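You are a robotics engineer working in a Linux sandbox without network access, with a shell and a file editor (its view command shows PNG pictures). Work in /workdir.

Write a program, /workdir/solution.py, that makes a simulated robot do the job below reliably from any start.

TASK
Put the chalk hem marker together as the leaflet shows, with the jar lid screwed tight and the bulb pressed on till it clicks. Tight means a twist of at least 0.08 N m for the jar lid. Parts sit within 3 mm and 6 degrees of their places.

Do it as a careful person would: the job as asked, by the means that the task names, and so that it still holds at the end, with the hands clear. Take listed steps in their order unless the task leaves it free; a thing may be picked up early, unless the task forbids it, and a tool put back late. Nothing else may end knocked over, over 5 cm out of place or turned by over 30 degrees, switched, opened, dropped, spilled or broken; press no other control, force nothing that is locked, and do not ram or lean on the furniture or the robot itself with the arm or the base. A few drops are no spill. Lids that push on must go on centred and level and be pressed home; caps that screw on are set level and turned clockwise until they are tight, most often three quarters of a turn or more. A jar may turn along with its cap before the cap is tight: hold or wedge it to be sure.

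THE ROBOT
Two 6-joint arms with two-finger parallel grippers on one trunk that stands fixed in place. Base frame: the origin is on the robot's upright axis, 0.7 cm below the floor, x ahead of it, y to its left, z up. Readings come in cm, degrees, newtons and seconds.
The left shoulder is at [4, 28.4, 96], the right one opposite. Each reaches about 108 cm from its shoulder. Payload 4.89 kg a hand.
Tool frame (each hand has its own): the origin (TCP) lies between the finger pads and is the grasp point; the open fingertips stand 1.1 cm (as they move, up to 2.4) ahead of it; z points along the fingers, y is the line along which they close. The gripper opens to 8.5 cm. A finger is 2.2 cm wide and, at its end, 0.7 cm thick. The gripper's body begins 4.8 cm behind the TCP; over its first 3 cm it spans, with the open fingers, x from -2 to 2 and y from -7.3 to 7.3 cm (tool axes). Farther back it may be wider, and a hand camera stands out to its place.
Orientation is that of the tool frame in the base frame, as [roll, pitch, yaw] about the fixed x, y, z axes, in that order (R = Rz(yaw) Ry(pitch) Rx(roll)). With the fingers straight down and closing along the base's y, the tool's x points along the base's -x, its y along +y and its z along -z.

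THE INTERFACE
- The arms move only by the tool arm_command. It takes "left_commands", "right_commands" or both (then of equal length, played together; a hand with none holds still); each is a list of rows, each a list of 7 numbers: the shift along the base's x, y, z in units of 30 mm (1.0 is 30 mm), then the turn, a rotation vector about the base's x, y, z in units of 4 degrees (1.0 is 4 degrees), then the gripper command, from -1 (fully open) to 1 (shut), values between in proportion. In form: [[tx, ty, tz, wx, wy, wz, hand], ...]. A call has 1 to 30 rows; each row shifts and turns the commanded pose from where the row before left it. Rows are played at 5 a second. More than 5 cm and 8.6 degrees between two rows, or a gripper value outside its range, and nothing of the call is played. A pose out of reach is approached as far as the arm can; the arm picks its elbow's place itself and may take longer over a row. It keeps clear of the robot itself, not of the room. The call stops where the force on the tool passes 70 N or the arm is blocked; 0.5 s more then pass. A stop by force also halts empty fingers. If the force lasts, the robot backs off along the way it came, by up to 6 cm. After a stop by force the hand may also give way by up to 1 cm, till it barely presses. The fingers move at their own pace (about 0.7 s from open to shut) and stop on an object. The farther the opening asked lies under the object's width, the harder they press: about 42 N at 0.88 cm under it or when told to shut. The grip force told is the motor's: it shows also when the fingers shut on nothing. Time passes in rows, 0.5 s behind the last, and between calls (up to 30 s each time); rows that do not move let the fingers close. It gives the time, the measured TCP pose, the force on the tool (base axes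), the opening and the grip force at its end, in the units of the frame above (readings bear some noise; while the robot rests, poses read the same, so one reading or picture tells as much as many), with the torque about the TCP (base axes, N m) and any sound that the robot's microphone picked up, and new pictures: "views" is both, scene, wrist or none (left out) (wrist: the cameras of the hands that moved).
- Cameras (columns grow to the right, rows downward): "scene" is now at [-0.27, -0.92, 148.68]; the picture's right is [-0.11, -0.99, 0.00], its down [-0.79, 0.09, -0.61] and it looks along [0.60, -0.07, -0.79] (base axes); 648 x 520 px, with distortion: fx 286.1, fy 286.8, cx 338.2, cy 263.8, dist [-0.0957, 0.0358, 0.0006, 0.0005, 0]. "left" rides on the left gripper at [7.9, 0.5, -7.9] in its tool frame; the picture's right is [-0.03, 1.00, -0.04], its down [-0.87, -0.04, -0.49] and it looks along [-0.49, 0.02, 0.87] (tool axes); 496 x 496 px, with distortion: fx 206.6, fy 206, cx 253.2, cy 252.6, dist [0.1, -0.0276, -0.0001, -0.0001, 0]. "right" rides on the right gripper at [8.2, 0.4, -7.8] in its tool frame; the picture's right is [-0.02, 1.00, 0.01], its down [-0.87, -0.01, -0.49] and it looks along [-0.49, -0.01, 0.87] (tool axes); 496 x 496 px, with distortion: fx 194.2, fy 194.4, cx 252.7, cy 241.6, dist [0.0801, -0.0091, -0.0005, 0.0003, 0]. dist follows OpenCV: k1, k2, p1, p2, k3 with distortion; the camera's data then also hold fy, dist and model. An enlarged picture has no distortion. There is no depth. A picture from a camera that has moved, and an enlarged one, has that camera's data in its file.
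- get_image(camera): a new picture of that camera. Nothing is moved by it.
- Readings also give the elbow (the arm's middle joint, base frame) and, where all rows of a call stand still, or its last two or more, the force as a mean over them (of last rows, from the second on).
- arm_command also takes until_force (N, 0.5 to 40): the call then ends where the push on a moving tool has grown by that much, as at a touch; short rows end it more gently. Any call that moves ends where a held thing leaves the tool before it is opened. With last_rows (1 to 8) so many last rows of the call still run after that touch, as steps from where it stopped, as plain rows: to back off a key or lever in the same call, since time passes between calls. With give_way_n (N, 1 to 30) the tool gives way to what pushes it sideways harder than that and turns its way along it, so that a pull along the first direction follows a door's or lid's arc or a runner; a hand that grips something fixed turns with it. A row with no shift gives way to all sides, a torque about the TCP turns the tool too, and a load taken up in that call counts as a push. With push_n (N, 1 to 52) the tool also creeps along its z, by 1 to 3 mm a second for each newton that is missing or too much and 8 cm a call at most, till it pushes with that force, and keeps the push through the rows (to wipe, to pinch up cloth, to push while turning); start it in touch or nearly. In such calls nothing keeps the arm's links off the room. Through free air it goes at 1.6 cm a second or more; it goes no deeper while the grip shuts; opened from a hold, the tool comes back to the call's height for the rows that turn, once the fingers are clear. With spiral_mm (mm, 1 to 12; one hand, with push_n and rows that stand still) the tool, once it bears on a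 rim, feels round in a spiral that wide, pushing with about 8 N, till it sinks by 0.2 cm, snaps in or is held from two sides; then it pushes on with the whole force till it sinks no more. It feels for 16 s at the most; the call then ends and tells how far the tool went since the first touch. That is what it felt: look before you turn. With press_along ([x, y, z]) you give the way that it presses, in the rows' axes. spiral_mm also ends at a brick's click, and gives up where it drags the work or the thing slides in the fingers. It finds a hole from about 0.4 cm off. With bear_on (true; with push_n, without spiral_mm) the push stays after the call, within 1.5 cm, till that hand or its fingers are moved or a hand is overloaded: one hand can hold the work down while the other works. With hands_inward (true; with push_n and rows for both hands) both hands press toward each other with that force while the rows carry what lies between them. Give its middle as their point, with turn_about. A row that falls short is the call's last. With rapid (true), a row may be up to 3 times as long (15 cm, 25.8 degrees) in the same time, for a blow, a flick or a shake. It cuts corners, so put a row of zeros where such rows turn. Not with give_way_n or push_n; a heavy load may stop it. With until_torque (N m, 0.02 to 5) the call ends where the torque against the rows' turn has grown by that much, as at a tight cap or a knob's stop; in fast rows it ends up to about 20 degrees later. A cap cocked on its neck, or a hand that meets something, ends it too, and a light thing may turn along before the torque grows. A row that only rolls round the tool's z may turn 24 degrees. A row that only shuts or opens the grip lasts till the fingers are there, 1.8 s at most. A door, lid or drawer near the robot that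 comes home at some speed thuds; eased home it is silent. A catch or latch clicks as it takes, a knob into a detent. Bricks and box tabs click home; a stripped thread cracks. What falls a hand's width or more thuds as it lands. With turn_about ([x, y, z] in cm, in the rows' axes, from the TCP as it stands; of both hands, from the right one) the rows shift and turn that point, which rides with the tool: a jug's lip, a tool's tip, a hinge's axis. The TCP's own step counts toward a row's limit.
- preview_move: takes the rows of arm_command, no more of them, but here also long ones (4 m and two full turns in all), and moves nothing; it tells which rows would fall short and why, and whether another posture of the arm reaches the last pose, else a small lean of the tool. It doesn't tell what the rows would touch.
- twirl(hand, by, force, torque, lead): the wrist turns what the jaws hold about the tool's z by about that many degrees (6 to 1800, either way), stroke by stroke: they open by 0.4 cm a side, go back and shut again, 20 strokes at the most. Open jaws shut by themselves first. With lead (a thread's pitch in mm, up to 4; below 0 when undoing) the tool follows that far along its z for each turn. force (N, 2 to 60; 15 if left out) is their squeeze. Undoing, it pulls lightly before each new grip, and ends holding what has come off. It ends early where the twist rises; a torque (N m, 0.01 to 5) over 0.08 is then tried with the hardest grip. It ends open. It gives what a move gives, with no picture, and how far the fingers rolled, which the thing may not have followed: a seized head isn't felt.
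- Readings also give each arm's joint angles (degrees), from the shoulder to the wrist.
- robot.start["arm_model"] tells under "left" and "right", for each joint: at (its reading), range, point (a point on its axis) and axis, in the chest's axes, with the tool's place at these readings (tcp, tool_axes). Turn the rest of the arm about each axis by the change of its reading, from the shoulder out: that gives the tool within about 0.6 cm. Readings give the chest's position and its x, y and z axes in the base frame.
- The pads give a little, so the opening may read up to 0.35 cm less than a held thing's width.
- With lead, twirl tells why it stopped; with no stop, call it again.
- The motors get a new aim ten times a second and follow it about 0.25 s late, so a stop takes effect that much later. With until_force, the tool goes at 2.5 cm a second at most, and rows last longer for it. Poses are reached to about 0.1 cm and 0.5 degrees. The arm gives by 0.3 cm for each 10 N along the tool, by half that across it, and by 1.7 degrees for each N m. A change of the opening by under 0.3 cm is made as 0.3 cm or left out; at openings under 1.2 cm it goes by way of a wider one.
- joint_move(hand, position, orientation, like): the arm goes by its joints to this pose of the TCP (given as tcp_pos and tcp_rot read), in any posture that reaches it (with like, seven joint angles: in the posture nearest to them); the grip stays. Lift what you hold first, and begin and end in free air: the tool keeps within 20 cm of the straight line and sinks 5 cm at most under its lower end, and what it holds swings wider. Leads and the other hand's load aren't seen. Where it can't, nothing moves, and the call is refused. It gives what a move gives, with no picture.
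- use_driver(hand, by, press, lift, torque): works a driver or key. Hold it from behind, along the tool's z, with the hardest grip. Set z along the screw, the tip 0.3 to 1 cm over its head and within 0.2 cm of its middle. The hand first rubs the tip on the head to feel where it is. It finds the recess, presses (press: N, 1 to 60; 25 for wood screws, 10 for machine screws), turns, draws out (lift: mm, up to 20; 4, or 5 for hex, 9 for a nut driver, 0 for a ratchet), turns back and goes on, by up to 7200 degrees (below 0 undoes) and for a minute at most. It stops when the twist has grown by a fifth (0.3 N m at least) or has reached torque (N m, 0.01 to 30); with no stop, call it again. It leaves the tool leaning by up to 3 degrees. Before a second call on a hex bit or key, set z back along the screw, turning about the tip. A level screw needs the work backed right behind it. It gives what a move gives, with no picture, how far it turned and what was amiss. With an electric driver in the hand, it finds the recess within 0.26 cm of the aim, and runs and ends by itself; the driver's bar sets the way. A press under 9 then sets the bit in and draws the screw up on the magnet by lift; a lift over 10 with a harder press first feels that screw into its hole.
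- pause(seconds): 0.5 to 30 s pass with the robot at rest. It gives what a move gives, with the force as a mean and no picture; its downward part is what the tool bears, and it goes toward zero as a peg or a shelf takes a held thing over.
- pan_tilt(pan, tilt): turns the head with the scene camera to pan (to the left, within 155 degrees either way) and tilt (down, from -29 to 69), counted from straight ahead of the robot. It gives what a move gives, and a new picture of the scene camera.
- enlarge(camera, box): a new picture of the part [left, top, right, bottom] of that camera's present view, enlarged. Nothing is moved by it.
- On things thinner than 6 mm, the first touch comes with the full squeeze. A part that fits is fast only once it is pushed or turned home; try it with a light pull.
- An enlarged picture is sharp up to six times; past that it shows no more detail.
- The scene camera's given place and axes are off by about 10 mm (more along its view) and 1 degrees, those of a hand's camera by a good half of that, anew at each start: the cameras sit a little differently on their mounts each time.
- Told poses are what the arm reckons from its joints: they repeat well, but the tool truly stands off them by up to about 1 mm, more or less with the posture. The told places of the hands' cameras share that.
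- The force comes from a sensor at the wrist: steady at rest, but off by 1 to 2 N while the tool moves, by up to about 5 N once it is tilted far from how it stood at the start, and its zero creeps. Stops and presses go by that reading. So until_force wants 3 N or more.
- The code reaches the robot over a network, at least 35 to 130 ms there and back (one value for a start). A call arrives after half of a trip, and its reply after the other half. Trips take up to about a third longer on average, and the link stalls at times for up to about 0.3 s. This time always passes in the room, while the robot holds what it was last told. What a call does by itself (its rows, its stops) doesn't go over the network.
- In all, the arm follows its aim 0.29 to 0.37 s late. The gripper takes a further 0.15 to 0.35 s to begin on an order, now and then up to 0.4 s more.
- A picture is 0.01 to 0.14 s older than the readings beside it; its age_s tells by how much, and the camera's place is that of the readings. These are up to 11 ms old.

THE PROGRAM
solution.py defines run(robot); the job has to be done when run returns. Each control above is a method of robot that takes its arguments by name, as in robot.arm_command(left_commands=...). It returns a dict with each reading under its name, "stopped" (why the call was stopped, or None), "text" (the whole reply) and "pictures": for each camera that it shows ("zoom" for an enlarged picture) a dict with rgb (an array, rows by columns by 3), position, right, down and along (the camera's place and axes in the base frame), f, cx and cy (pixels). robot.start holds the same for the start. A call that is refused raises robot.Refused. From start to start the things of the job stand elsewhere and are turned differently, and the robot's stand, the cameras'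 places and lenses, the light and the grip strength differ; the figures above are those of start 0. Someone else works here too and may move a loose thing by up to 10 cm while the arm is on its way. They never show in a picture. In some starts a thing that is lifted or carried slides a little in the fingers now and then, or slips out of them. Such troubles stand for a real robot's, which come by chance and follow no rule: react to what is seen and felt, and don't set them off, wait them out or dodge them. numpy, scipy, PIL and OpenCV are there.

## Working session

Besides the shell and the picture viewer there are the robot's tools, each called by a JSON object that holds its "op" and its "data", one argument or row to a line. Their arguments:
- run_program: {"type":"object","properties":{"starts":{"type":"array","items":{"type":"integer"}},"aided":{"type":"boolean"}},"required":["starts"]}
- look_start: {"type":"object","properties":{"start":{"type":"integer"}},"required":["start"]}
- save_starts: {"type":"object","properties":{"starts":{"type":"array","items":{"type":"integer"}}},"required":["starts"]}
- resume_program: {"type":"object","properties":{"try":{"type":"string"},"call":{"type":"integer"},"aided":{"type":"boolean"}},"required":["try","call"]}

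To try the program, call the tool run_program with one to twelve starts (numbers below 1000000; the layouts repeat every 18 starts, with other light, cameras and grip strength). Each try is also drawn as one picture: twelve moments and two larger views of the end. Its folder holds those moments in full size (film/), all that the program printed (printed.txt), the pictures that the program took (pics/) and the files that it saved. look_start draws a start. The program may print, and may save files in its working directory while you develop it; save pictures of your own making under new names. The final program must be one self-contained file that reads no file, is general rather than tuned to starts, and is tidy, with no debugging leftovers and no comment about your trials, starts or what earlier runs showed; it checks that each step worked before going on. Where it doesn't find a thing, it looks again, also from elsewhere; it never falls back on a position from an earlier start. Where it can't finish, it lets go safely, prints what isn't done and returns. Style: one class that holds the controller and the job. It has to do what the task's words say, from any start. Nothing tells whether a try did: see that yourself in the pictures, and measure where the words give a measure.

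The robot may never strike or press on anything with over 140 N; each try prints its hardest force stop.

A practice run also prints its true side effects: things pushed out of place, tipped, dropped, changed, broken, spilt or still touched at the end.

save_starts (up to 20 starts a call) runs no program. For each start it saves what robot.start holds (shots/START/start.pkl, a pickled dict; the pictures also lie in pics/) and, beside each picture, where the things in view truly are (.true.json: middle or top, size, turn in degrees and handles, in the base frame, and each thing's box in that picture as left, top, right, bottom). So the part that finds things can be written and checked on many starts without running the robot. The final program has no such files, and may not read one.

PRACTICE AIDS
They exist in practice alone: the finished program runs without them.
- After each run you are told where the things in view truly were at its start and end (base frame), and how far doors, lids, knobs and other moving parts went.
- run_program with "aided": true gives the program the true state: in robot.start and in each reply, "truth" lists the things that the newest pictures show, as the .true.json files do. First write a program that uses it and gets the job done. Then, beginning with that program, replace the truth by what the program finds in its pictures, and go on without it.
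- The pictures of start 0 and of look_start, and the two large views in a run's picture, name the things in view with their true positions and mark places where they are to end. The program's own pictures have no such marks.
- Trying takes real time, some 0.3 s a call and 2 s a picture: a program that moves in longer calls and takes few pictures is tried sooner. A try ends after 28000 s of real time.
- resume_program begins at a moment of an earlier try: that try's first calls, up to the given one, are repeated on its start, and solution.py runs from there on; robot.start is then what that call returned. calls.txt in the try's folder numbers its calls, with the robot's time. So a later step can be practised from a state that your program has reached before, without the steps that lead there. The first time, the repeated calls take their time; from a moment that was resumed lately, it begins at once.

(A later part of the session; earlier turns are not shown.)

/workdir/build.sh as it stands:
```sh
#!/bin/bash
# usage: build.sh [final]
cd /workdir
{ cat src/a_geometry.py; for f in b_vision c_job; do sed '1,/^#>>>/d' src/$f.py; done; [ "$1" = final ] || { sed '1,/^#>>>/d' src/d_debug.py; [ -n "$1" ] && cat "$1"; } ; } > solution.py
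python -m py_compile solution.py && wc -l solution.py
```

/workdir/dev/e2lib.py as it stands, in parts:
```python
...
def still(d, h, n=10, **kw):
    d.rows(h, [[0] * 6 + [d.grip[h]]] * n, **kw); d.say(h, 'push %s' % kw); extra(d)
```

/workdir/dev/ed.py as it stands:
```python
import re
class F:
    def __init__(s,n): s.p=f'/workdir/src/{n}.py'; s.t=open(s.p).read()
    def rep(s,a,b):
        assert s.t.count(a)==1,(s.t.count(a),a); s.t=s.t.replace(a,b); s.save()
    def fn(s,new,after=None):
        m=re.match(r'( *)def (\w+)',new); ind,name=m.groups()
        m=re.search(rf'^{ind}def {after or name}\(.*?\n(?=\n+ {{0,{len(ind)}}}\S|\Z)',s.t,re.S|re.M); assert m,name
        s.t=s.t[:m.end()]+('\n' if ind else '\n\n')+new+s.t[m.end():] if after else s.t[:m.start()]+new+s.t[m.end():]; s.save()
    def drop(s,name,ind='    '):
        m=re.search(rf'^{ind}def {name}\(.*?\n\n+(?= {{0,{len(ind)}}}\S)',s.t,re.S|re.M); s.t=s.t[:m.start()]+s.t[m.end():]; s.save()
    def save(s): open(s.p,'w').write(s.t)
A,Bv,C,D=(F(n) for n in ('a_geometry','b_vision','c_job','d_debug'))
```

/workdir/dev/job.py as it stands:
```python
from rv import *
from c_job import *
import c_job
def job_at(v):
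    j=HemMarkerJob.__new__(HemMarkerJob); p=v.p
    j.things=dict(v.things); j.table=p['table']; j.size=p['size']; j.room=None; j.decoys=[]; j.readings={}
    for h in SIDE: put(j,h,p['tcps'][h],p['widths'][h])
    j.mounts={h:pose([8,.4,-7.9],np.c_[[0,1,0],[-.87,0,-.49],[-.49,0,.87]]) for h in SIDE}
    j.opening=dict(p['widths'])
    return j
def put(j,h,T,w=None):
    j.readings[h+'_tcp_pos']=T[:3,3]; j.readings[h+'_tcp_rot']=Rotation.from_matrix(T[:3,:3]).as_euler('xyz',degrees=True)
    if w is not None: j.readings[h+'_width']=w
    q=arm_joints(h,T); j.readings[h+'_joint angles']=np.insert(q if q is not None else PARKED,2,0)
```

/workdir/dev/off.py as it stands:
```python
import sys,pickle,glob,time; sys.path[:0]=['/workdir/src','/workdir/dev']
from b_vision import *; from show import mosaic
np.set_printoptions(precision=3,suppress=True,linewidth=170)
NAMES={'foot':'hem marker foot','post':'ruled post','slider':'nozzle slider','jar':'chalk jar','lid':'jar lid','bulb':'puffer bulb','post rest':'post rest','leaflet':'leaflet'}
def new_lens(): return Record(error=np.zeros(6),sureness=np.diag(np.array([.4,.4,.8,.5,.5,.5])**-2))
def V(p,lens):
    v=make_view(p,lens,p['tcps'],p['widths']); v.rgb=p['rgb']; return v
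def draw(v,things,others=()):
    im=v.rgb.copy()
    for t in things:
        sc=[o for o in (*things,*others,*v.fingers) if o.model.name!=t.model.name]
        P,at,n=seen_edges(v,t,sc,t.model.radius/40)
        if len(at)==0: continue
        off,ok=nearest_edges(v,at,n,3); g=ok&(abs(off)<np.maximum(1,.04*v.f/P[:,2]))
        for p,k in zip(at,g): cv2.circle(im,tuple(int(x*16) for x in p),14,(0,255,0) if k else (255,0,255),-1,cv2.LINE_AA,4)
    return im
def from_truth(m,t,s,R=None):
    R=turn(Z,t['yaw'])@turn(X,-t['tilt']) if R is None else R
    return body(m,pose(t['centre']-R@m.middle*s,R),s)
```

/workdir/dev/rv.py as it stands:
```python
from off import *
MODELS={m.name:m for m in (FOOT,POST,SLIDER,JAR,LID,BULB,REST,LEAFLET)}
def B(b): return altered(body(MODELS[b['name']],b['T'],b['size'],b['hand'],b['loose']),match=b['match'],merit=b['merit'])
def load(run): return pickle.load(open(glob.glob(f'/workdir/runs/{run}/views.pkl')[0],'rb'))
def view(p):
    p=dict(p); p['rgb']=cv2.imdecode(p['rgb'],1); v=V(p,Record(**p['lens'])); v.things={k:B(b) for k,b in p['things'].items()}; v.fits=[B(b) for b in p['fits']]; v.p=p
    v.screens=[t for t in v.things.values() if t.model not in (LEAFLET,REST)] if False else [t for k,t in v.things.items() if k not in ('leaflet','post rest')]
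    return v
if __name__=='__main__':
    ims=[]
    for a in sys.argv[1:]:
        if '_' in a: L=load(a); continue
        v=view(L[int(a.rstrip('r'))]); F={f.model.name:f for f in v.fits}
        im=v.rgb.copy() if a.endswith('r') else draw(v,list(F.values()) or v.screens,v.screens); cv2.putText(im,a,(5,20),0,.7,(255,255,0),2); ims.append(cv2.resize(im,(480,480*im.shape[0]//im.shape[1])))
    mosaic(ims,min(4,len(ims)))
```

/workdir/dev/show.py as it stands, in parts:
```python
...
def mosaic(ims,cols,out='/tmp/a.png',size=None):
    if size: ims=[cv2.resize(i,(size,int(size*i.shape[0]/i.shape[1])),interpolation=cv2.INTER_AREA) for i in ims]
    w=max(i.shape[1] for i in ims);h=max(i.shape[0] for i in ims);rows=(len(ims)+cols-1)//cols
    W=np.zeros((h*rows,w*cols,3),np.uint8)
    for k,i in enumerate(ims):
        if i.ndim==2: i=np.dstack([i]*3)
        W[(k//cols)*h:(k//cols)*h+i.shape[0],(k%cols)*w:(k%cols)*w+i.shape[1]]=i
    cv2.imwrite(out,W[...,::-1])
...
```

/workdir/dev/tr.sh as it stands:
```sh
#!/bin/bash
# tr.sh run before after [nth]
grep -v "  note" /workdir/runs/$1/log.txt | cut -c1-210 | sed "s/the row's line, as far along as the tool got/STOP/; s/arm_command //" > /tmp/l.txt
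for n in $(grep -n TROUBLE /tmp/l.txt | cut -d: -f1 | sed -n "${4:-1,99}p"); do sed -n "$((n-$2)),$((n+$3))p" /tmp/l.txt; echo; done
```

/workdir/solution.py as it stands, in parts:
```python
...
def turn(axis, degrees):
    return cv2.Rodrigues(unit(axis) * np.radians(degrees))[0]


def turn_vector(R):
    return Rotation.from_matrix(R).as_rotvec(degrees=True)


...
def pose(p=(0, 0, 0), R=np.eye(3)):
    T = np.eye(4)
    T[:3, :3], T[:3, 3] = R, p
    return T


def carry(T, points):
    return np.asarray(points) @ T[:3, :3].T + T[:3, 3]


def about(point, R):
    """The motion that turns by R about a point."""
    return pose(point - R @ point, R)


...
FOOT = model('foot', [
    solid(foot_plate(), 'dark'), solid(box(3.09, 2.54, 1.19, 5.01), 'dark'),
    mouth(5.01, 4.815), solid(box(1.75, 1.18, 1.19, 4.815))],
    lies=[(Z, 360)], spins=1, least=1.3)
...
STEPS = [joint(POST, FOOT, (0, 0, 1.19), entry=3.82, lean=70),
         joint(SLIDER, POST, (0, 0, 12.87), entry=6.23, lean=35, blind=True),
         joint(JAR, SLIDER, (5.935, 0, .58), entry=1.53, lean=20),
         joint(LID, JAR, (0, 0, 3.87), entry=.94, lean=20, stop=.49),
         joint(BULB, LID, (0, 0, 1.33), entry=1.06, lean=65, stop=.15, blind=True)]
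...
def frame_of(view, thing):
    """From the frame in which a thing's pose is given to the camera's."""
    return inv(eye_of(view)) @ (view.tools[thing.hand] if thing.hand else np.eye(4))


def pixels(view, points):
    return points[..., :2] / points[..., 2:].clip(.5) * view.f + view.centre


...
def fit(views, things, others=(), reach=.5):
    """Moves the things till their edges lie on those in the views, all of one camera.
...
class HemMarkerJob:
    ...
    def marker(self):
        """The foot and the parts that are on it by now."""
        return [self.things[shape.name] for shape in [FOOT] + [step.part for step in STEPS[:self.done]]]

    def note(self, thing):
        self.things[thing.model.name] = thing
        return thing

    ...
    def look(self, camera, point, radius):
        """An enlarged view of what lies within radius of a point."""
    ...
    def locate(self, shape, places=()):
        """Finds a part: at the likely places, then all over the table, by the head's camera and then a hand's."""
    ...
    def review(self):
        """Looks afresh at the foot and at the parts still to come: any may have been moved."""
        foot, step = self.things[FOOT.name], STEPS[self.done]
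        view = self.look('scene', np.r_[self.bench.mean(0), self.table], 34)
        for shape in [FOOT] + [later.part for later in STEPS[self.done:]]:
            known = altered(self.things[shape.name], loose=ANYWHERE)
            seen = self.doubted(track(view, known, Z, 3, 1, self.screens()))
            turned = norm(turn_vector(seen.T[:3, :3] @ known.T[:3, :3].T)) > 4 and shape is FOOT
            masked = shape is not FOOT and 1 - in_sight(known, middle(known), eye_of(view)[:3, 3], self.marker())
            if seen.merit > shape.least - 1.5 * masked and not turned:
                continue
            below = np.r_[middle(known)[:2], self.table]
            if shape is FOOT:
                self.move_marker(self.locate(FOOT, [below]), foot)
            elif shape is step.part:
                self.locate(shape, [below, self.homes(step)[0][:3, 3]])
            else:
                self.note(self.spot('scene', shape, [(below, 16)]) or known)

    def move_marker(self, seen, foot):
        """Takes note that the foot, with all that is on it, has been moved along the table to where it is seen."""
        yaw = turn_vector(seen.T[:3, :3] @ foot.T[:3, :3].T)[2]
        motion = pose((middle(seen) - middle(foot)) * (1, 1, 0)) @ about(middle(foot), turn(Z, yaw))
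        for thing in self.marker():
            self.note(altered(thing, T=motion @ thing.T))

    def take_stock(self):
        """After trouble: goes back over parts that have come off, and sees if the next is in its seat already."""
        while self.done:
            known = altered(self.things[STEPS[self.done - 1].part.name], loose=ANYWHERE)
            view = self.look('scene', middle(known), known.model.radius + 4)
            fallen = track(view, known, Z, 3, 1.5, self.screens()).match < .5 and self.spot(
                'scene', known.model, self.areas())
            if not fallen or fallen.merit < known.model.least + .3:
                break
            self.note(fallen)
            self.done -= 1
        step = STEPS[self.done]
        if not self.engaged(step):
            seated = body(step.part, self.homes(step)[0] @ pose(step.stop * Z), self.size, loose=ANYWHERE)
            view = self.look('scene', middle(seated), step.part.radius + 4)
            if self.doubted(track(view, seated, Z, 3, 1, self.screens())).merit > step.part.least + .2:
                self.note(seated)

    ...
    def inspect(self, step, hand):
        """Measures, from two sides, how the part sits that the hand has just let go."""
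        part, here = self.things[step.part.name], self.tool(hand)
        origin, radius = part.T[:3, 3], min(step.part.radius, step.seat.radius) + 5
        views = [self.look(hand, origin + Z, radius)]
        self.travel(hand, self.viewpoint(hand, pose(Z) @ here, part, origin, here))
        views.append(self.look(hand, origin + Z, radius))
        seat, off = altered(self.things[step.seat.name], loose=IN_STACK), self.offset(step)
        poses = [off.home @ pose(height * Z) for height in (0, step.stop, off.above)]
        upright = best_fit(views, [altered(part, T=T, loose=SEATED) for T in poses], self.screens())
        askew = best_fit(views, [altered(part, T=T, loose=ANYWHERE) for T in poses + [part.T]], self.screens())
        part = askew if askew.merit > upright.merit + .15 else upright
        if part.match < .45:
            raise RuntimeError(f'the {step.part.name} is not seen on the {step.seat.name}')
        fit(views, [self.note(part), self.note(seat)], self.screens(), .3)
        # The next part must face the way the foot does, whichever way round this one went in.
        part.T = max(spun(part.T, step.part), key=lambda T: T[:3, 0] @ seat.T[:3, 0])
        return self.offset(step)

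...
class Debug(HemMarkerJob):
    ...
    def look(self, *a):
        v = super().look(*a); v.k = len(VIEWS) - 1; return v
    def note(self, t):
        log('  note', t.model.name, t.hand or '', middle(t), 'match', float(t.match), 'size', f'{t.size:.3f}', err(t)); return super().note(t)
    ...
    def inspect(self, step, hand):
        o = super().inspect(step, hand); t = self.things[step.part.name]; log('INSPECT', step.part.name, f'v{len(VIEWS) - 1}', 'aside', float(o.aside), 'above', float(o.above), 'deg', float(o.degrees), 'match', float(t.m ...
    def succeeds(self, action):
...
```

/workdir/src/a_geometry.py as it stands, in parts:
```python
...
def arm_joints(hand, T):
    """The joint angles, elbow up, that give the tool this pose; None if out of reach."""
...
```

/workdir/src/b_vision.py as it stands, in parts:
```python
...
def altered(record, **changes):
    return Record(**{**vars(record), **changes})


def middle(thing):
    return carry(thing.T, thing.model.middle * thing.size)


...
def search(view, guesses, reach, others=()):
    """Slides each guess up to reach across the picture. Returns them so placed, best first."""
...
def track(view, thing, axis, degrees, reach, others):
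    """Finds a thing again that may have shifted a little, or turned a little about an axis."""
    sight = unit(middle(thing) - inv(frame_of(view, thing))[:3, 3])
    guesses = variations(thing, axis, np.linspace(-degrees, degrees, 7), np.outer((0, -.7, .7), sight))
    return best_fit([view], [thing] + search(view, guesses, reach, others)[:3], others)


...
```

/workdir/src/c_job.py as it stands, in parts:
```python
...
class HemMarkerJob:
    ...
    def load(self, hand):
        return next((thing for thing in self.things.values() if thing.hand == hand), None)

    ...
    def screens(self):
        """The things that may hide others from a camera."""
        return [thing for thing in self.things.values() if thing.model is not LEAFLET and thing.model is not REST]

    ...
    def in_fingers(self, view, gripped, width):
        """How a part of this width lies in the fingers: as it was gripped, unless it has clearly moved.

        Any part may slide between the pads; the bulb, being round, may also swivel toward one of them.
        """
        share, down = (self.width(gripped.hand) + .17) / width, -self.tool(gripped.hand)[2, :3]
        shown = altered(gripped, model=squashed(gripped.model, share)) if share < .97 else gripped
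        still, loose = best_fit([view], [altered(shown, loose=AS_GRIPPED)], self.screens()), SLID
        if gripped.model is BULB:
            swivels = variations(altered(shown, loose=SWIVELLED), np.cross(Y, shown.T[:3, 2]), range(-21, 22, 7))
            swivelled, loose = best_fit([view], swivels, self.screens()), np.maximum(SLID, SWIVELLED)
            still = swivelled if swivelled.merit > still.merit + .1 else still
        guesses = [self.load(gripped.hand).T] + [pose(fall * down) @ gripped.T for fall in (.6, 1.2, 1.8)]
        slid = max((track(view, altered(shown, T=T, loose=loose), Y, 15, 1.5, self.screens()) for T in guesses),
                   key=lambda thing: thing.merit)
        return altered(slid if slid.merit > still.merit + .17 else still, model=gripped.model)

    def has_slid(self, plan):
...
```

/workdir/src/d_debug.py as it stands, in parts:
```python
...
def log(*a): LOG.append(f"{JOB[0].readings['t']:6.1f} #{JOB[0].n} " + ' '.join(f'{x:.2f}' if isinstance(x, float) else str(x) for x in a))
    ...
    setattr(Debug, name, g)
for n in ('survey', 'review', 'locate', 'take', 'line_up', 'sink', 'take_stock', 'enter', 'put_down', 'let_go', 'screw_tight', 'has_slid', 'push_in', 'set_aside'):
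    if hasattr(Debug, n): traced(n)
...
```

```bash
cd /workdir && dev/tr.sh 023_start150 26 0 1 | grep "v3[678]" | cut -c1-175 | sed 's/  */ /g; s/yaw.*//' | cut -d' ' -f4-; python dev/rv.py 023_start150 36 36r
```

```text
best_fit v36 foot merit 2.09 match 0.97 [53.73 12.86 77.02] up [-0. 0. 1.] err [-0.07 0.16 0.12] tilt 0.1/0 
best_fit v36 post merit 1.08 match 0.64 [-0.25 0.02 1.43] up [ 0. 0.71 -0.71] err [ 0.02 -0.06 0.09] tilt 0.2/1 
track v36 post merit 1.21 match 0.77 [-0.16 -0.04 1.35] up [ 0. 0.7 -0.72] err [-0.06 0.04 0.08] tilt 0.6/1 
track v36 post merit 1.30 match 0.84 [ 0.31 -0.08 1.15] up [ 0.01 0.64 -0.77] err [-0.2 0.5 -0.1] tilt 4.7/1 
track v36 post merit 1.04 match 0.58 [-0.81 0.1 2.04] up [-0. 0.76 -0.65] err [ 0.28 -0.85 0.05] tilt 5.1/1 
track v36 post merit 1.17 match 0.73 [ 2.34 -0.06 3.27] up [ 0.01 0.6 -0.8 ] err [-0.17 0.45 -3.04] tilt 7.9/1 
best_fit v37 post merit 1.27 match 0.76 [-0.22 0.02 1.58] up [-0. 0.7 -0.71] err [ 0.07 -0.22 -0.06] tilt 4.9/4 
track v37 post merit 1.32 match 0.85 [ 0.72 -0.15 0.82] up [ 0.01 0.6 -0.8 ] err [-0.37 0.92 -0.08] tilt 3.0/4 
track v37 post merit 1.30 match 0.76 [-0.54 0.06 2.03] up [-0. 0.74 -0.67] err [ 0.22 -0.73 -0.21] tilt 7.7/4 
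track v37 post merit 1.19 match 0.66 [-1.13 0.09 2.29] up [-0. 0.81 -0.58] err [ 0.39 -1.32 -0.02] tilt 14.4/4 
track v37 post merit 1.18 match 0.73 [ 2.3 -0.08 3.31] up [ 0.01 0.6 -0.8 ] err [-0.23 0.56 -3. ] tilt 3.3/4 
best_fit v38 post merit 1.08 match 0.63 [-0.25 0.02 1.44] up [ 0. 0.71 -0.71] err [-0.01 -0.12 0.13] tilt 0.2/1 
track v38 post merit 1.24 match 0.82 [ 0.78 -0.1 1.24] up [ 0.01 0.59 -0.81] err [-0.31 0.7 -0.45] tilt 8.7/1 
track v38 post merit 1.31 match 0.85 [ 0.34 -0.09 1.17] up [ 0.01 0.66 -0.75] err [-0.25 0.45 -0.09] tilt 3.1/1 
track v38 post merit 1.25 match 0.78 [ 0.12 -0.06 1.34] up [ 0. 0.69 -0.72] err [-0.16 0.18 -0.06] tilt 1.1/1 
track v38 post merit 1.20 match 0.77 [ 2.36 -0.07 3.27] up [ 0.01 0.6 -0.8 ] err [-0.21 0.41 -3. ] tilt 8.0/1 
```

View /tmp/a.png

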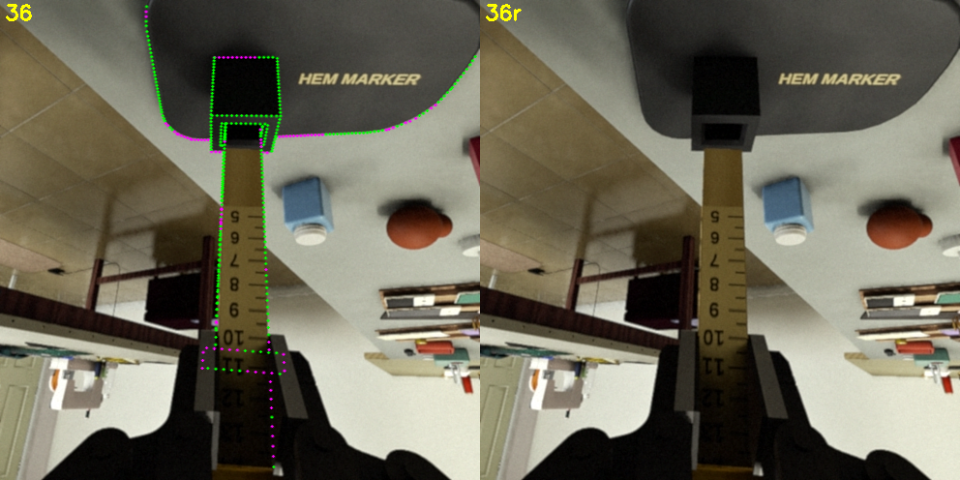

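```bash
cd /workdir/dev && python - <<'EOF'
from ed import *
C.rep('''        slid = max((track(view, altered(shown, T=T, loose=loose), Y, 15, 1.5, self.screens()) for T in guesses),
                   key=lambda thing: thing.merit)
        return altered(slid if slid.merit > still.merit + .17 else still, model=gripped.model)
''','''        slides = [track(view, altered(shown, T=T, loose=loose), Y, 15, 1.5, self.screens()) for T in guesses]
        for slid in slides:
            slid.merit -= .17 if middle(slid)[2] > middle(gripped)[2] else .35
        return altered(max([still] + slides, key=lambda thing: thing.merit), model=gripped.model)
''')
C.rep("Any part may slide between the pads; the bulb, being round, may also swivel toward one of them.","Any part may slide, most likely toward the fingertips; the bulb, being round, may also swivel.")
EOF
cat > q6.py <<'EOF'
from job import *
import re
o=[]
for d in sorted(glob.glob('/workdir/runs/01[79]*/log.txt')+glob.glob('/workdir/runs/02*/log.txt')):
    s=open(d).read(); i=s.find('screw_tight')
    if i<0: continue
    L=load(d.split('/')[-2]); a=int(re.search(r'track v(\d+) lid',s[i:]).group(1))+1; b=int(re.search(r'INSPECT lid v(\d+)',s[i:]).group(1))-1
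    h=L[b]['cam']; o.append(f"{h[0]} {arm_joints(h,L[a]['tcps'][h])[5]:.0f}>{arm_joints(h,L[b]['tcps'][h])[5]:.0f}")
print(' | '.join(o))
EOF
python q6.py; grep -h -A14 "screw_tight" ../runs/020_start140/log.txt | grep twirl | cut -c1-250; grep -h "twirl" ../runs/020_start13[129]/log.txt | sed 's/.*by.: //; s/.lead.: 3}//; s/F \[.*w //' | cut -c1-150
```

```text
r 26>3 | r 8>53 | r 19>62 | r -6>26 | r 61>56 | r 1>51 | r -81>-8 | r 113>10 | r -13>32 | l 41>-47 | r 74>20 | r 62>100 | r 90>58 | r -47>7 | l -48>-56 | r -7>27 | r 28>71 | r -3>20 | r 53>-31 | l -48>12 | r -7>83 | l -48>-52 | r -11>24 | r 26>60 | r -1>20 | r 73>-6
 375.7 #155     twirl {'hand': 'right', 'by': 300, 'force': 20, 'torque': 0.06, 'lead': 3}   [57.69 17.66 95.1 ] F [0.3, -0.1, 0.4] M [0.02, 0.02, -0.01] w 4.90  300.00 3
 429.8 #158     twirl {'hand': 'right', 'by': 900, 'force': 20, 'torque': 0.06, 'lead': 3} ist at the wrist rose to the torque asked for  [57.8  17.7  94.33] F [0.0, 0.1, 0.3] M [-0.01, -0.02, 0.0] w 4.93  532.00 5
300, 'force': 20, 'torque': 0.06,    [ 64.44 -37.88  96.51] 4.86  300.00 3
900, 'force': 20, 'torque': 0.06,  ist at the wrist rose to the torque asked for  [ 64.5  -37.86  96.  ] 4.90  318.00 4
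300, 'force': 20, 'torque': 0.06,    [56.75 13.28 95.72] 4.84  300.00 3
900, 'force': 20, 'torque': 0.06,  ist at the wrist rose to the torque asked for  [56.79 13.2  95.24] 4.80  304.00 4
300, 'force': 20, 'torque': 0.06,    [33.   17.82 96.43] 5.05  300.00 4
900, 'force': 20, 'torque': 0.06,  ist at the wrist rose to the torque asked for  [32.89 17.88 95.85] 4.99  388.00 5
```

```bash
cd /workdir && ./build.sh
```

```text
1720 solution.py
```

{"op": "run_program", "data": {
  "starts": [180,181,182,183,184,187,190,191,192,195,196,197],
  "aided": true
}}

```text
start 180: the program ran to its end; ended at 514 s after 207 calls; force stops 0; side effects: none; picture: runs/024_start180/film.png
truly, at the start (base frame, cm): hem marker foot middle [77.6, -5.7, 77.1], turned -7.0 degrees; ruled post middle [42.5, 12.1, 76.5], turned -19.0 degrees; nozzle slider middle [67.6, -18.3, 76.0], turned -67.0 degrees; chalk jar middle [59.4, -9.3, 77.0], turned -166.0 degrees; jar lid middle [51.3, -0.8, 75.9], turned -57.0 degrees; puffer bulb middle [83.4, -26.1, 76.5], turned -70.0 degrees; post rest middle [44.9, 12.2, 75.6], turned -47.0 degrees; black crepe swatch middle [85.8, -40.2, 76.4], turned -24.0 degrees; leaflet middle [94.5, 15.1, 88.6], turned -49.0 degrees
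truly, at the end (base frame, cm): hem marker foot middle [77.6, -5.7, 77.1], turned -7.0 degrees; ruled post middle [74.7, -5.4, 85.1], turned 173.0 degrees; nozzle slider middle [78.9, -5.9, 89.6], turned -7.0 degrees; chalk jar middle [80.5, -6.1, 90.9], turned 173.0 degrees; jar lid middle [80.6, -6.1, 93.5], turned 156.0 degrees; puffer bulb middle [80.7, -6.1, 96.4], turned -130.0 degrees
The post is on the foot.
The slider is on the post.
The jar is on the slider.
The lid is tight at 0.14 N m.
The lid is on the jar.
The bulb is on the lid.
t 514.3 views 63 calls 207 cpu 97

start 181: the program ran to its end; ended at 565 s after 224 calls; force stops 0; side effects: none; picture: runs/024_start181/film.png
truly, at the start (base frame, cm): hem marker foot middle [54.8, 19.6, 76.4], turned -157.0 degrees; ruled post middle [40.5, 32.8, 76.0], turned -56.0 degrees; nozzle slider middle [69.2, 10.5, 75.2], turned 171.0 degrees; chalk jar middle [62.1, 2.9, 76.3], turned -100.0 degrees; jar lid middle [77.7, 0.4, 75.0], turned -146.0 degrees; puffer bulb middle [39.3, 13.2, 75.7], turned 19.0 degrees; leaflet middle [78.1, 38.1, 87.5], turned -43.0 degrees; black crepe swatch middle [76.1, -13.9, 75.5], turned -69.0 degrees; grey wool swatch middle [80.8, -21.1, 75.5], turned -69.0 degrees; card rest middle [86.3, -14.6, 74.6], turned -69.0 degrees; green satin swatch middle [89.2, -9.0, 75.5], turned -69.0 degrees; post rest middle [43.0, 31.9, 74.6], turned -46.0 degrees; red satin swatch middle [93.9, -16.1, 75.5], turned -69.0 degrees
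truly, at the end (base frame, cm): hem marker foot middle [54.8, 19.6, 76.4], turned -157.0 degrees; ruled post middle [57.6, 20.8, 84.8], turned -157.0 degrees; nozzle slider middle [53.5, 19.0, 89.4], turned -157.0 degrees; chalk jar middle [52.0, 18.3, 90.8], turned -67.0 degrees; jar lid middle [51.9, 18.3, 93.5], turned -22.0 degrees; puffer bulb middle [51.8, 18.2, 96.6], turned -58.0 degrees
The post is on the foot.
Trouble: the fingers met something on their way to the slider.
The slider is on the post.
The jar is on the slider.
The lid is tight at 0.15 N m.
The lid is on the jar.
The bulb is on the lid.
t 565.4 views 67 calls 224 cpu 115

start 182: the program ran to its end; ended at 606 s after 247 calls; force stops 0; side effects: none; picture: runs/024_start182/film.png
truly, at the start (base frame, cm): hem marker foot middle [58.4, 11.3, 75.5], turned -147.0 degrees; ruled post middle [44.8, 25.9, 75.2], turned -50.0 degrees; nozzle slider middle [71.5, -12.6, 74.4], turned 4.0 degrees; chalk jar middle [52.8, 1.6, 75.4], turned 174.0 degrees; jar lid middle [72.6, 0.9, 74.2], turned -107.0 degrees; puffer bulb middle [82.5, -2.5, 74.9], turned -170.0 degrees; leaflet middle [79.3, 28.7, 85.9], turned -51.0 degrees; post rest middle [45.0, 22.9, 73.8], turned -43.0 degrees; black crepe swatch middle [78.5, -28.8, 74.7], turned -56.0 degrees
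truly, at the end (base frame, cm): hem marker foot middle [58.5, 11.3, 75.5], turned -148.0 degrees; ruled post middle [61.1, 12.9, 83.7], turned -148.0 degrees; nozzle slider middle [57.4, 10.5, 88.3], turned -148.0 degrees; chalk jar middle [56.0, 9.6, 89.6], turned -148.0 degrees; jar lid middle [56.0, 9.6, 92.3], turned 148.0 degrees; puffer bulb middle [55.9, 9.5, 95.3], turned -87.0 degrees
The post is on the foot.
Trouble: the fingers did not close on the slider as they should.
The slider is on the post.
The jar is on the slider.
The lid is tight at 0.18 N m.
The lid is on the jar.
The bulb is on the lid.
t 605.8 views 71 calls 247 cpu 119

start 183: the program ran to its end; ended at 527 s after 205 calls; force stops 0; side effects: none; picture: runs/024_start183/film.png
truly, at the start (base frame, cm): hem marker foot middle [67.5, -15.6, 75.7], turned -174.0 degrees; ruled post middle [62.3, -4.7, 75.5], turned -67.0 degrees; nozzle slider middle [57.1, -45.7, 74.6], turned -92.0 degrees; chalk jar middle [76.3, -37.5, 75.6], turned 105.0 degrees; jar lid middle [51.8, -14.4, 74.4], turned -179.0 degrees; puffer bulb middle [64.4, -28.9, 75.0], turned 89.0 degrees; post rest middle [65.4, -4.9, 74.1], turned -72.0 degrees; black crepe swatch middle [60.9, -68.0, 75.0], turned -57.0 degrees
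truly, at the end (base frame, cm): hem marker foot middle [67.5, -15.6, 75.7], turned -174.0 degrees; ruled post middle [70.5, -15.3, 83.9], turned -174.0 degrees; nozzle slider middle [66.2, -15.7, 88.4], turned -174.0 degrees; chalk jar middle [64.5, -15.8, 89.7], turned -175.0 degrees; jar lid middle [64.4, -15.8, 92.4], turned 76.0 degrees; puffer bulb middle [64.3, -15.9, 95.3], turned 125.0 degrees
The post is on the foot.
The slider is on the post.
The jar is on the slider.
The lid is tight at 0.17 N m.
The lid is on the jar.
The bulb is on the lid.
t 527.0 views 61 calls 205 cpu 97

start 184: the program ran to its end; ended at 544 s after 234 calls; force stops 0; side effects: none; picture: runs/024_start184/film.png
truly, at the start (base frame, cm): hem marker foot middle [62.6, -35.8, 75.7], turned 9.0 degrees; ruled post middle [62.8, -20.8, 75.4], turned -61.0 degrees; nozzle slider middle [42.7, -69.6, 74.5], turned -69.0 degrees; chalk jar middle [48.8, -45.7, 75.6], turned 61.0 degrees; jar lid middle [60.1, -66.6, 74.4], turned 174.0 degrees; puffer bulb middle [59.6, -60.2, 75.0], turned -124.0 degrees; post rest middle [63.5, -21.9, 74.0], turned -65.0 degrees
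truly, at the end (base frame, cm): hem marker foot middle [62.6, -35.8, 75.7], turned 9.0 degrees; ruled post middle [59.6, -36.2, 83.9], turned -171.0 degrees; nozzle slider middle [63.9, -35.5, 88.5], turned 9.0 degrees; chalk jar middle [65.5, -35.2, 89.9], turned 99.0 degrees; jar lid middle [65.6, -35.2, 92.6], turned 126.0 degrees; puffer bulb middle [65.7, -35.2, 95.6], turned -175.0 degrees
The post is on the foot.
The slider is on the post.
Trouble: the jar is not where it was.
The jar is on the slider.
The lid is tight at 0.15 N m.
The lid is on the jar.
The bulb is on the lid.
t 544.2 views 83 calls 234 cpu 109

start 187: the program ran to its end; ended at 608 s after 252 calls; force stops 0; side effects: none; picture: runs/024_start187/film.png
truly, at the start (base frame, cm): hem marker foot middle [68.6, -42.3, 76.5], turned -161.0 degrees; ruled post middle [65.3, -18.6, 76.3], turned -73.0 degrees; nozzle slider middle [59.1, -31.7, 75.4], turned 10.0 degrees; chalk jar middle [68.0, -31.7, 76.5], turned -2.0 degrees; jar lid middle [49.9, -67.8, 75.3], turned 113.0 degrees; puffer bulb middle [62.4, -60.2, 75.9], turned -18.0 degrees; post rest middle [65.3, -18.6, 74.9], turned -73.0 degrees; black crepe swatch middle [50.8, -79.4, 75.9], turned -87.0 degrees
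truly, at the end (base frame, cm): hem marker foot middle [68.6, -42.3, 76.5], turned -161.0 degrees; ruled post middle [71.3, -41.3, 84.6], turned -161.0 degrees; nozzle slider middle [67.3, -42.6, 89.1], turned -161.0 degrees; chalk jar middle [65.7, -43.0, 90.4], turned -71.0 degrees; jar lid middle [65.6, -43.0, 93.0], turned -101.0 degrees; puffer bulb middle [65.5, -43.0, 96.0], turned 83.0 degrees
The post is on the foot.
Trouble: the slider slipped out of the fingers.
Trouble: the slider slipped out of the fingers.
The slider is on the post.
The jar is on the slider.
The lid is tight at 0.15 N m.
The lid is on the jar.
The bulb is on the lid.
t 607.8 views 73 calls 252 cpu 115

start 190: the program ran to its end; ended at 425 s after 173 calls; force stops 0; side effects: none; picture: runs/024_start190/film.png
truly, at the start (base frame, cm): hem marker foot middle [55.7, 3.2, 77.0], turned -56.0 degrees; ruled post middle [51.4, 19.3, 76.9], turned 116.0 degrees; nozzle slider middle [63.7, -14.4, 75.9], turned -88.0 degrees; chalk jar middle [83.0, -5.0, 77.0], turned -111.0 degrees; jar lid middle [74.4, 2.1, 75.8], turned 140.0 degrees; puffer bulb middle [77.9, -20.0, 76.4], turned -141.0 degrees; post rest middle [51.8, 22.3, 75.5], turned -51.0 degrees; black crepe swatch middle [84.4, -28.4, 76.3], turned -62.0 degrees; leaflet middle [90.3, 22.3, 88.9], turned -50.0 degrees
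truly, at the end (base frame, cm): hem marker foot middle [61.2, 10.3, 77.0], turned -59.0 degrees; ruled post middle [51.7, 18.7, 76.3], turned 109.0 degrees; nozzle slider middle [63.7, -14.4, 75.9], turned -88.0 degrees; chalk jar middle [83.0, -5.0, 77.0], turned -111.0 degrees; jar lid middle [74.4, 2.1, 75.8], turned 140.0 degrees; puffer bulb middle [77.9, -20.0, 76.4], turned -141.0 degrees
Trouble: the foot is not where it was.
Trouble: the foot is not where it was.
Trouble: the post slipped out of the fingers.
Trouble: the foot is not where it was.
Trouble: the foot is not where it was.
Not done: post, slider, jar, lid, bulb
t 425.1 views 60 calls 173 cpu 91

start 191: the program ran to its end; ended at 624 s after 286 calls; force stops 0; side effects: none; picture: runs/024_start191/film.png
truly, at the start (base frame, cm): hem marker foot middle [68.6, 8.4, 77.3], turned 167.0 degrees; ruled post middle [44.0, 18.4, 76.4], turned -52.0 degrees; nozzle slider middle [73.8, -15.0, 76.1], turned 110.0 degrees; chalk jar middle [64.8, -2.2, 77.2], turned -55.0 degrees; jar lid middle [89.6, -8.3, 76.0], turned -107.0 degrees; puffer bulb middle [83.0, -11.9, 76.6], turned 6.0 degrees; leaflet middle [89.0, 29.6, 87.5], turned -37.0 degrees; black crepe swatch middle [90.2, -30.1, 76.5], turned -18.0 degrees; post rest middle [48.6, 15.1, 75.6], turned -15.0 degrees; green satin swatch middle [94.8, -15.9, 76.5], turned -18.0 degrees; grey wool swatch middle [99.4, -30.9, 76.5], turned -18.0 degrees; card rest middle [97.5, -22.0, 75.5], turned -18.0 degrees
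truly, at the end (base frame, cm): hem marker foot middle [68.6, 8.4, 77.3], turned 167.0 degrees; ruled post middle [71.6, 7.7, 85.8], turned -13.0 degrees; nozzle slider middle [67.2, 8.7, 90.6], turned 167.0 degrees; chalk jar middle [65.5, 9.1, 92.0], turned -103.0 degrees; jar lid middle [65.4, 9.0, 94.7], turned 62.0 degrees; puffer bulb middle [65.3, 9.0, 97.8], turned -81.0 degrees
Trouble: the post slipped out of the fingers.
The post is on the foot.
The slider is on the post.
The jar is on the slider.
The lid is tight at 0.14 N m.
The lid is on the jar.
The bulb is on the lid.
t 624.0 views 90 calls 286 cpu 122

start 192: the program ran to its end; ended at 572 s after 236 calls; force stops 0; side effects: none; picture: runs/024_start192/film.png
truly, at the start (base frame, cm): hem marker foot middle [48.4, -0.8, 75.7], turned 168.0 degrees; ruled post middle [52.1, 29.2, 75.3], turned -76.0 degrees; nozzle slider middle [62.1, 16.1, 74.5], turned 25.0 degrees; chalk jar middle [60.3, -16.3, 75.6], turned 138.0 degrees; jar lid middle [53.9, -15.8, 74.4], turned -121.0 degrees; puffer bulb middle [41.1, 20.5, 75.0], turned 61.0 degrees; post rest middle [57.5, 30.1, 74.0], turned -74.0 degrees; green satin swatch middle [59.1, -34.2, 74.8], turned -107.0 degrees; red satin swatch middle [58.5, -42.8, 74.8], turned -107.0 degrees; card rest middle [53.4, -36.9, 74.0], turned -107.0 degrees; black crepe swatch middle [45.8, -30.3, 74.8], turned -107.0 degrees; leaflet middle [78.4, -57.2, 85.8], turned -96.0 degrees; leaflet middle [83.9, 5.6, 85.8], turned -102.0 degrees; grey wool swatch middle [45.2, -38.8, 74.8], turned -107.0 degrees
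truly, at the end (base frame, cm): hem marker foot middle [48.4, -0.9, 75.7], turned 167.0 degrees; ruled post middle [51.3, -1.6, 83.8], turned 167.0 degrees; nozzle slider middle [47.1, -0.5, 88.2], turned 167.0 degrees; chalk jar middle [45.5, -0.2, 89.6], turned 166.0 degrees; jar lid middle [45.4, -0.2, 92.2], turned -57.0 degrees; puffer bulb middle [45.3, -0.1, 95.2], turned -32.0 degrees
The post is on the foot.
Trouble: the slider is not where it was.
The slider is on the post.
The jar is on the slider.
The lid is tight at 0.23 N m.
The lid is on the jar.
The bulb is on the lid.
t 571.7 views 67 calls 236 cpu 115

start 195: the program ran to its end; ended at 533 s after 222 calls; force stops 0; side effects: none; picture: runs/024_start195/film.png
truly, at the start (base frame, cm): hem marker foot middle [57.1, 4.8, 76.0], turned -125.0 degrees; ruled post middle [48.7, 17.9, 75.2], turned -46.0 degrees; nozzle slider middle [73.6, -14.6, 74.8], turned -64.0 degrees; chalk jar middle [79.2, -9.3, 75.9], turned -42.0 degrees; jar lid middle [86.9, -4.5, 74.7], turned -52.0 degrees; puffer bulb middle [72.8, 18.6, 75.3], turned 57.0 degrees; leaflet middle [82.8, 31.1, 86.2], turned -49.0 degrees; black crepe swatch middle [84.9, -20.9, 75.1], turned -51.0 degrees; post rest middle [49.4, 20.0, 74.3], turned -20.0 degrees; grey wool swatch middle [91.5, -26.3, 75.1], turned -51.0 degrees; card rest middle [94.7, -18.4, 74.2], turned -51.0 degrees; green satin swatch middle [95.7, -12.2, 75.1], turned -51.0 degrees
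truly, at the end (base frame, cm): hem marker foot middle [57.1, 4.8, 76.0], turned -125.0 degrees; ruled post middle [58.8, 7.3, 84.2], turned -125.0 degrees; nozzle slider middle [56.2, 3.7, 88.7], turned -125.0 degrees; chalk jar middle [55.3, 2.4, 90.1], turned -35.0 degrees; jar lid middle [55.2, 2.3, 92.7], turned 109.0 degrees; puffer bulb middle [55.2, 2.2, 95.7], turned 49.0 degrees
The post is on the foot.
The slider is on the post.
The jar is on the slider.
The lid is tight at 0.14 N m.
The lid is on the jar.
The bulb is on the lid.
t 532.6 views 71 calls 222 cpu 103

start 196: the program ran to its end; ended at 497 s after 206 calls; force stops 0; side effects: none; picture: runs/024_start196/film.png
truly, at the start (base frame, cm): hem marker foot middle [58.6, 19.8, 76.2], turned -47.0 degrees; ruled post middle [40.0, 26.2, 75.8], turned -43.0 degrees; nozzle slider middle [49.1, 9.3, 75.0], turned -59.0 degrees; chalk jar middle [70.3, 7.5, 76.1], turned 135.0 degrees; jar lid middle [70.6, 1.4, 74.8], turned 122.0 degrees; puffer bulb middle [82.2, 4.0, 75.5], turned -11.0 degrees; post rest middle [36.7, 25.1, 74.4], turned -36.0 degrees; leaflet middle [80.6, 36.3, 86.2], turned -33.0 degrees; black crepe swatch middle [79.9, -21.0, 75.3], turned -32.0 degrees; green satin swatch middle [87.6, -8.7, 75.3], turned -32.0 degrees; card rest middle [88.6, -15.2, 74.4], turned -32.0 degrees
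truly, at the end (base frame, cm): hem marker foot middle [58.6, 19.8, 76.2], turned -47.0 degrees; ruled post middle [56.5, 22.1, 84.8], turned -47.0 degrees; nozzle slider middle [59.6, 18.8, 89.5], turned -47.0 degrees; chalk jar middle [60.8, 17.6, 91.0], turned -137.0 degrees; jar lid middle [60.9, 17.5, 93.8], turned -103.0 degrees; puffer bulb middle [61.0, 17.4, 96.9], turned -61.0 degrees
The post is on the foot.
The slider is on the post.
The jar is on the slider.
The lid is tight at 0.16 N m.
The lid is on the jar.
The bulb is on the lid.
t 497.0 views 61 calls 206 cpu 94

start 197: the program ran to its end; ended at 526 s after 209 calls; force stops 0; side effects: none; picture: runs/024_start197/film.png
truly, at the start (base frame, cm): hem marker foot middle [69.0, 10.3, 76.9], turned -71.0 degrees; ruled post middle [57.4, 31.5, 76.7], turned -46.0 degrees; nozzle slider middle [55.4, 7.7, 75.8], turned 135.0 degrees; chalk jar middle [79.2, 15.9, 76.8], turned -159.0 degrees; jar lid middle [75.3, -2.2, 75.6], turned 0.0 degrees; puffer bulb middle [76.8, -15.2, 76.3], turned 44.0 degrees; leaflet middle [89.7, 31.5, 86.8], turned -58.0 degrees; post rest middle [54.5, 30.8, 75.3], turned -39.0 degrees; black crepe swatch middle [83.9, -26.5, 76.2], turned -29.0 degrees; grey wool swatch middle [92.7, -29.2, 76.2], turned -29.0 degrees; green satin swatch middle [91.3, -13.5, 76.2], turned -29.0 degrees; card rest middle [92.7, -20.1, 75.3], turned -29.0 degrees; red satin swatch middle [100.0, -16.2, 76.2], turned -29.0 degrees
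truly, at the end (base frame, cm): hem marker foot middle [69.0, 10.4, 76.9], turned -71.0 degrees; ruled post middle [68.1, 13.2, 85.0], turned -71.0 degrees; nozzle slider middle [69.5, 9.1, 89.5], turned -71.0 degrees; chalk jar middle [70.0, 7.6, 90.8], turned -161.0 degrees; jar lid middle [70.1, 7.5, 93.4], turned -112.0 degrees; puffer bulb middle [70.1, 7.4, 96.4], turned 132.0 degrees
The post is on the foot.
The slider is on the post.
The jar is on the slider.
The lid is tight at 0.15 N m.
The lid is on the jar.
The bulb is on the lid.
t 525.5 views 60 calls 209 cpu 94
```

```bash
cd /workdir && f(){ cut -c1-170 | sed 's/  */ /g; s/up \[[^]]*\] //' | cut -d' ' -f4-; }; grep "foot\|TROUBLE" runs/024_start190/log.txt | sed -n '9,22p' | f; echo; dev/tr.sh 024_start181 7 0 1 | f; echo; dev/tr.sh 024_start182 7 0 1 | f
```

```text
track v10 foot merit 2.04 match 0.91 [55.63 3.25 77.1 ] err [-0.07 0.05 0.1 ] tilt 0.0/0 yaw -56.0/-56.0
track v10 foot merit 2.03 match 0.91 [55.47 3.47 78.05] err [-0.23 0.27 1.05] tilt 0.0/0 yaw -56.0/-56.0
best_fit v10 foot merit 1.98 match 0.91 [55.62 3.25 76.94] err [-0.08 0.05 -0.06] tilt 0.0/0 yaw -56.0/-56.0
track v11 foot merit 2.07 match 0.90 [55.59 3.22 77.13] err [-0.11 0.02 0.13] tilt 0.0/0 yaw -56.1/-56.0
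track v11 foot merit 2.07 match 0.89 [55.54 3.27 76.96] err [-0.16 0.07 -0.04] tilt 0.0/0 yaw -56.1/-56.0
best_fit v11 foot merit 1.97 match 0.87 [55.61 3.23 77.06] err [-0.09 0.03 0.06] tilt 0.0/0 yaw -56.0/-56.0
note foot [55.61 3.23 77.07] match 0.87 size 0.985 err [-0.09 0.03 0.07] tilt 0.0/0 yaw -56.0/-56.0
best_fit v31 foot merit 0.19 match 0.11 [56.09 6.07 77.07] err [-5.11 -4.23 0.07] tilt 0.0/0 yaw -60.9/-59.0
TROUBLE the foot is not where it was 1.68 8.51
track v33 foot merit 0.24 match 0.21 [55.75 3.29 77.14] err [-5.45 -7.01 0.14] tilt 5.5/0 yaw -48.6/-59.0
locate foot cpu 49
identify v35 foot merit 1.88 match 0.70 [61.33 10.24 76.61] err [ 0.13 -0.06 -0.39] tilt 0.6/0 yaw -58.8/-59.0
note foot [60.86 10.17 77.14] match 0.70 size 0.985 err [-0.34 -0.13 0.14] tilt 0.6/0 yaw -58.8/-59.0
note foot [66.43 16.85 77.14] match 0.70 size 0.985 err [5.23 6.55 0.14] tilt 0.6/0 yaw -61.5/-59.0

plan right direct cost 2.40 0.80 1.59 tcp [0. 0. 2.97] x [ 1. -0. 0.] lean 1 0 open 3.79 0.2s
track v31 slider merit 2.20 match 0.89 [69.18 10.38 75.19] err [-0.02 -0.12 -0.01] tilt 0.0/0 yaw 170.9/171.0
identify v31 slider merit 2.20 match 0.89 [69.18 10.38 75.19] err [-0.02 -0.12 -0.01] tilt 0.0/0 yaw 170.9/171.0
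plan right direct cost 0.25 0.42 1.33 tcp [0. 0. 2.97] x [ 1. -0. 0.] lean 0 0 open 3.79 0.2s
track v32 slider merit 2.30 match 0.89 [69.18 10.41 75.24] err [-0.02 -0.09 0.04] tilt 0.1/0 yaw 170.9/171.0
plan right direct cost 0.11 0.32 1.30 tcp [0. 0. 2.97] x [ 1. -0. 0.] lean 0 0 open 3.79 0.3s
{'until_force': 6} STOP [73.63 9.75 77.67] F [-0.4, -0.5, 0.1] M [0.06, -0.04, 0.0] w 3.76 
TROUBLE the fingers met something on their way to the slider 3.35 3.76


plan left direct cost 2.83 0.78 2.05 tcp [0. 0. 2.94] x [-1. 0. 0.] lean 1 0 open 3.74 0.2s
track v34 slider merit 2.14 match 0.95 [ 71.64 -12.67 74.59] err [ 0.14 -0.07 0.19] tilt 0.3/0 yaw 4.2/4.0
identify v34 slider merit 2.14 match 0.95 [ 71.64 -12.67 74.59] err [ 0.14 -0.07 0.19] tilt 0.3/0 yaw 4.2/4.0
plan left direct cost 1.12 0.37 2.25 tcp [0. 0. 2.94] x [-1. 0. 0.] lean 0 0 open 3.74 0.2s
track v35 slider merit 2.10 match 0.95 [ 71.58 -12.62 74.6 ] err [ 0.08 -0.02 0.2 ] tilt 0.4/0 yaw 4.2/4.0
plan left direct cost 1.11 0.32 2.30 tcp [0. 0. 2.94] x [-1. 0. 0.] lean 0 0 open 3.74 0.2s
{'until_force': 6} [ 67.26 -12.98 76.29] F [0.1, -0.5, 0.3] M [0.07, 0.0, 0.02] w 3.72 
TROUBLE the fingers did not close on the slider as they should 3.81 5.64
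```

```bash
cd /workdir && f(){ cut -c1-190 | sed 's/  */ /g; s/up \[[^]]*\] //' | cut -d' ' -f3-; }; for r in 181 182; do dev/tr.sh 024_start$r 1 8 1 | grep "slider\|until" | f; done; grep -n "^ *8[2-6]\b" runs/024_start181/calls.txt | cut -c1-200 | head; ls runs/024_start182
```

```text
#77 {'until_force': 6} STOP [73.63 9.75 77.67] F [-0.4, -0.5, 0.1] M [0.06, -0.04, 0.0] w 3.76 
#78 TROUBLE the fingers met something on their way to the slider 3.35 3.76
#83 track v34 slider merit 0.24 match 0.14 [55.83 19.05 89.32] err [-19.27 4.85 14.12] tilt 1.0/0 yaw -152.4/161.0
#84 track v35 slider merit 0.08 match 0.06 [70.68 9.82 75.19] err [-4.42 -4.38 -0.01] tilt 1.3/0 yaw 168.9/161.0
#84 locate slider cpu 61
#94 {'until_force': 6} [ 67.26 -12.98 76.29] F [0.1, -0.5, 0.3] M [0.07, 0.0, 0.02] w 3.72 
#97 TROUBLE the fingers did not close on the slider as they should 3.81 5.64
#102 track v37 slider merit 0.29 match 0.21 [57.02 11.2 88.44] err [-8.38 29.9 14.04] tilt 4.7/0 yaw -151.5/-3.0
#103 track v38 slider merit 0.09 match 0.06 [ 70.68 -13.74 73.8 ] err [ 5.28 4.96 -0.6 ] tilt 2.6/0 yaw 1.5/-3.0
#103 locate slider cpu 62
82:82 194.5 s enlarge
83:83 194.8 s enlarge
84:84 195.4 s enlarge
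85:85 196.1 s enlarge
86:86 196.9 s enlarge
calls.txt
film
film.png
log.txt
pics
printed.txt
solution.py
views.pkl
```

```bash
cd /workdir/dev && python - <<'EOF'
from ed import *
C.rep('''        foot, step = self.things[FOOT.name], STEPS[self.done]
        view = self.look('scene', np.r_[self.bench''','''        step = STEPS[self.done]
        view = self.look('scene', np.r_[self.bench''')
C.rep("self.move_marker(self.locate(FOOT, [below]), foot)","self.find_marker(below)")
C.drop('move_marker')
C.fn('''    def find_marker(self, place):
        """Finds the foot again that has been moved from this place, with all that is on it."""
        parts = self.marker()
        was, seen = parts[0], self.locate(FOOT, [place])
        yaw = turn_vector(seen.T[:3, :3] @ was.T[:3, :3].T)[2]
        motion = pose((middle(seen) - middle(was)) * (1, 1, 0)) @ about(middle(was), turn(Z, yaw))
        for part in parts:
            self.note(altered(part, T=motion @ part.T))
''', after='review')
C.rep('''        fit(views, [self.note(part), self.note(seat)], self.screens(), .3)
''','''        fit(views, [self.note(part), self.note(seat)], self.screens(), .3)
        if seat.match < .3:
            raise RuntimeError(f'the {step.seat.name} is not under the {step.part.name}')
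''')
D.rep("'match', float(t.match), 'ASKEW'","'match', float(t.match), 'seat', float(self.things[step.seat.name].match), 'ASKEW'")
EOF
cat > lf.py <<'EOF'
from job import *
ims=[]
for d in sorted(glob.glob('/workdir/runs/024*/views.pkl'))[:8]:
    L=load(d.split('/')[-2]); v=[view(p) for p in L if any(f['name']=='leaflet' for f in p['fits'])][-1]; t=v.fits[-1]
    c=np.array([(-21,30,0),(21,30,0),(21,0,0),(-21,0,0)])*t.size; px=pixels(v,carry(frame_of(v,t)@t.T,c))
    ims.append(cv2.warpPerspective(v.rgb,cv2.getPerspectiveTransform(np.float32(px),np.float32([(0,0),(350,0),(350,250),(0,250)])),(350,250),flags=cv2.INTER_CUBIC))
mosaic(ims,4)
EOF
python lf.py; cd ..; ./build.sh final; awk 'length>120{print FILENAME": "FNR": "length}' src/[abc]_*.py; python -m pyflakes solution.py 2>&1 | head; python - <<'EOF'
import re
s=open('/workdir/solution.py').read()
for n in set(re.findall(r'def (\w+)',s)+re.findall(r'^([A-Z_]+)\b',s,re.M)):
    if len(re.findall(r'\b'+n+r'\b',s))<2: print('unused',n)
EOF
```

```text
1653 solution.py
src/b_vision.py: 437: 124
src/c_job.py: 522: 123
python3.13: No module named pyflakes
unused __init__
```

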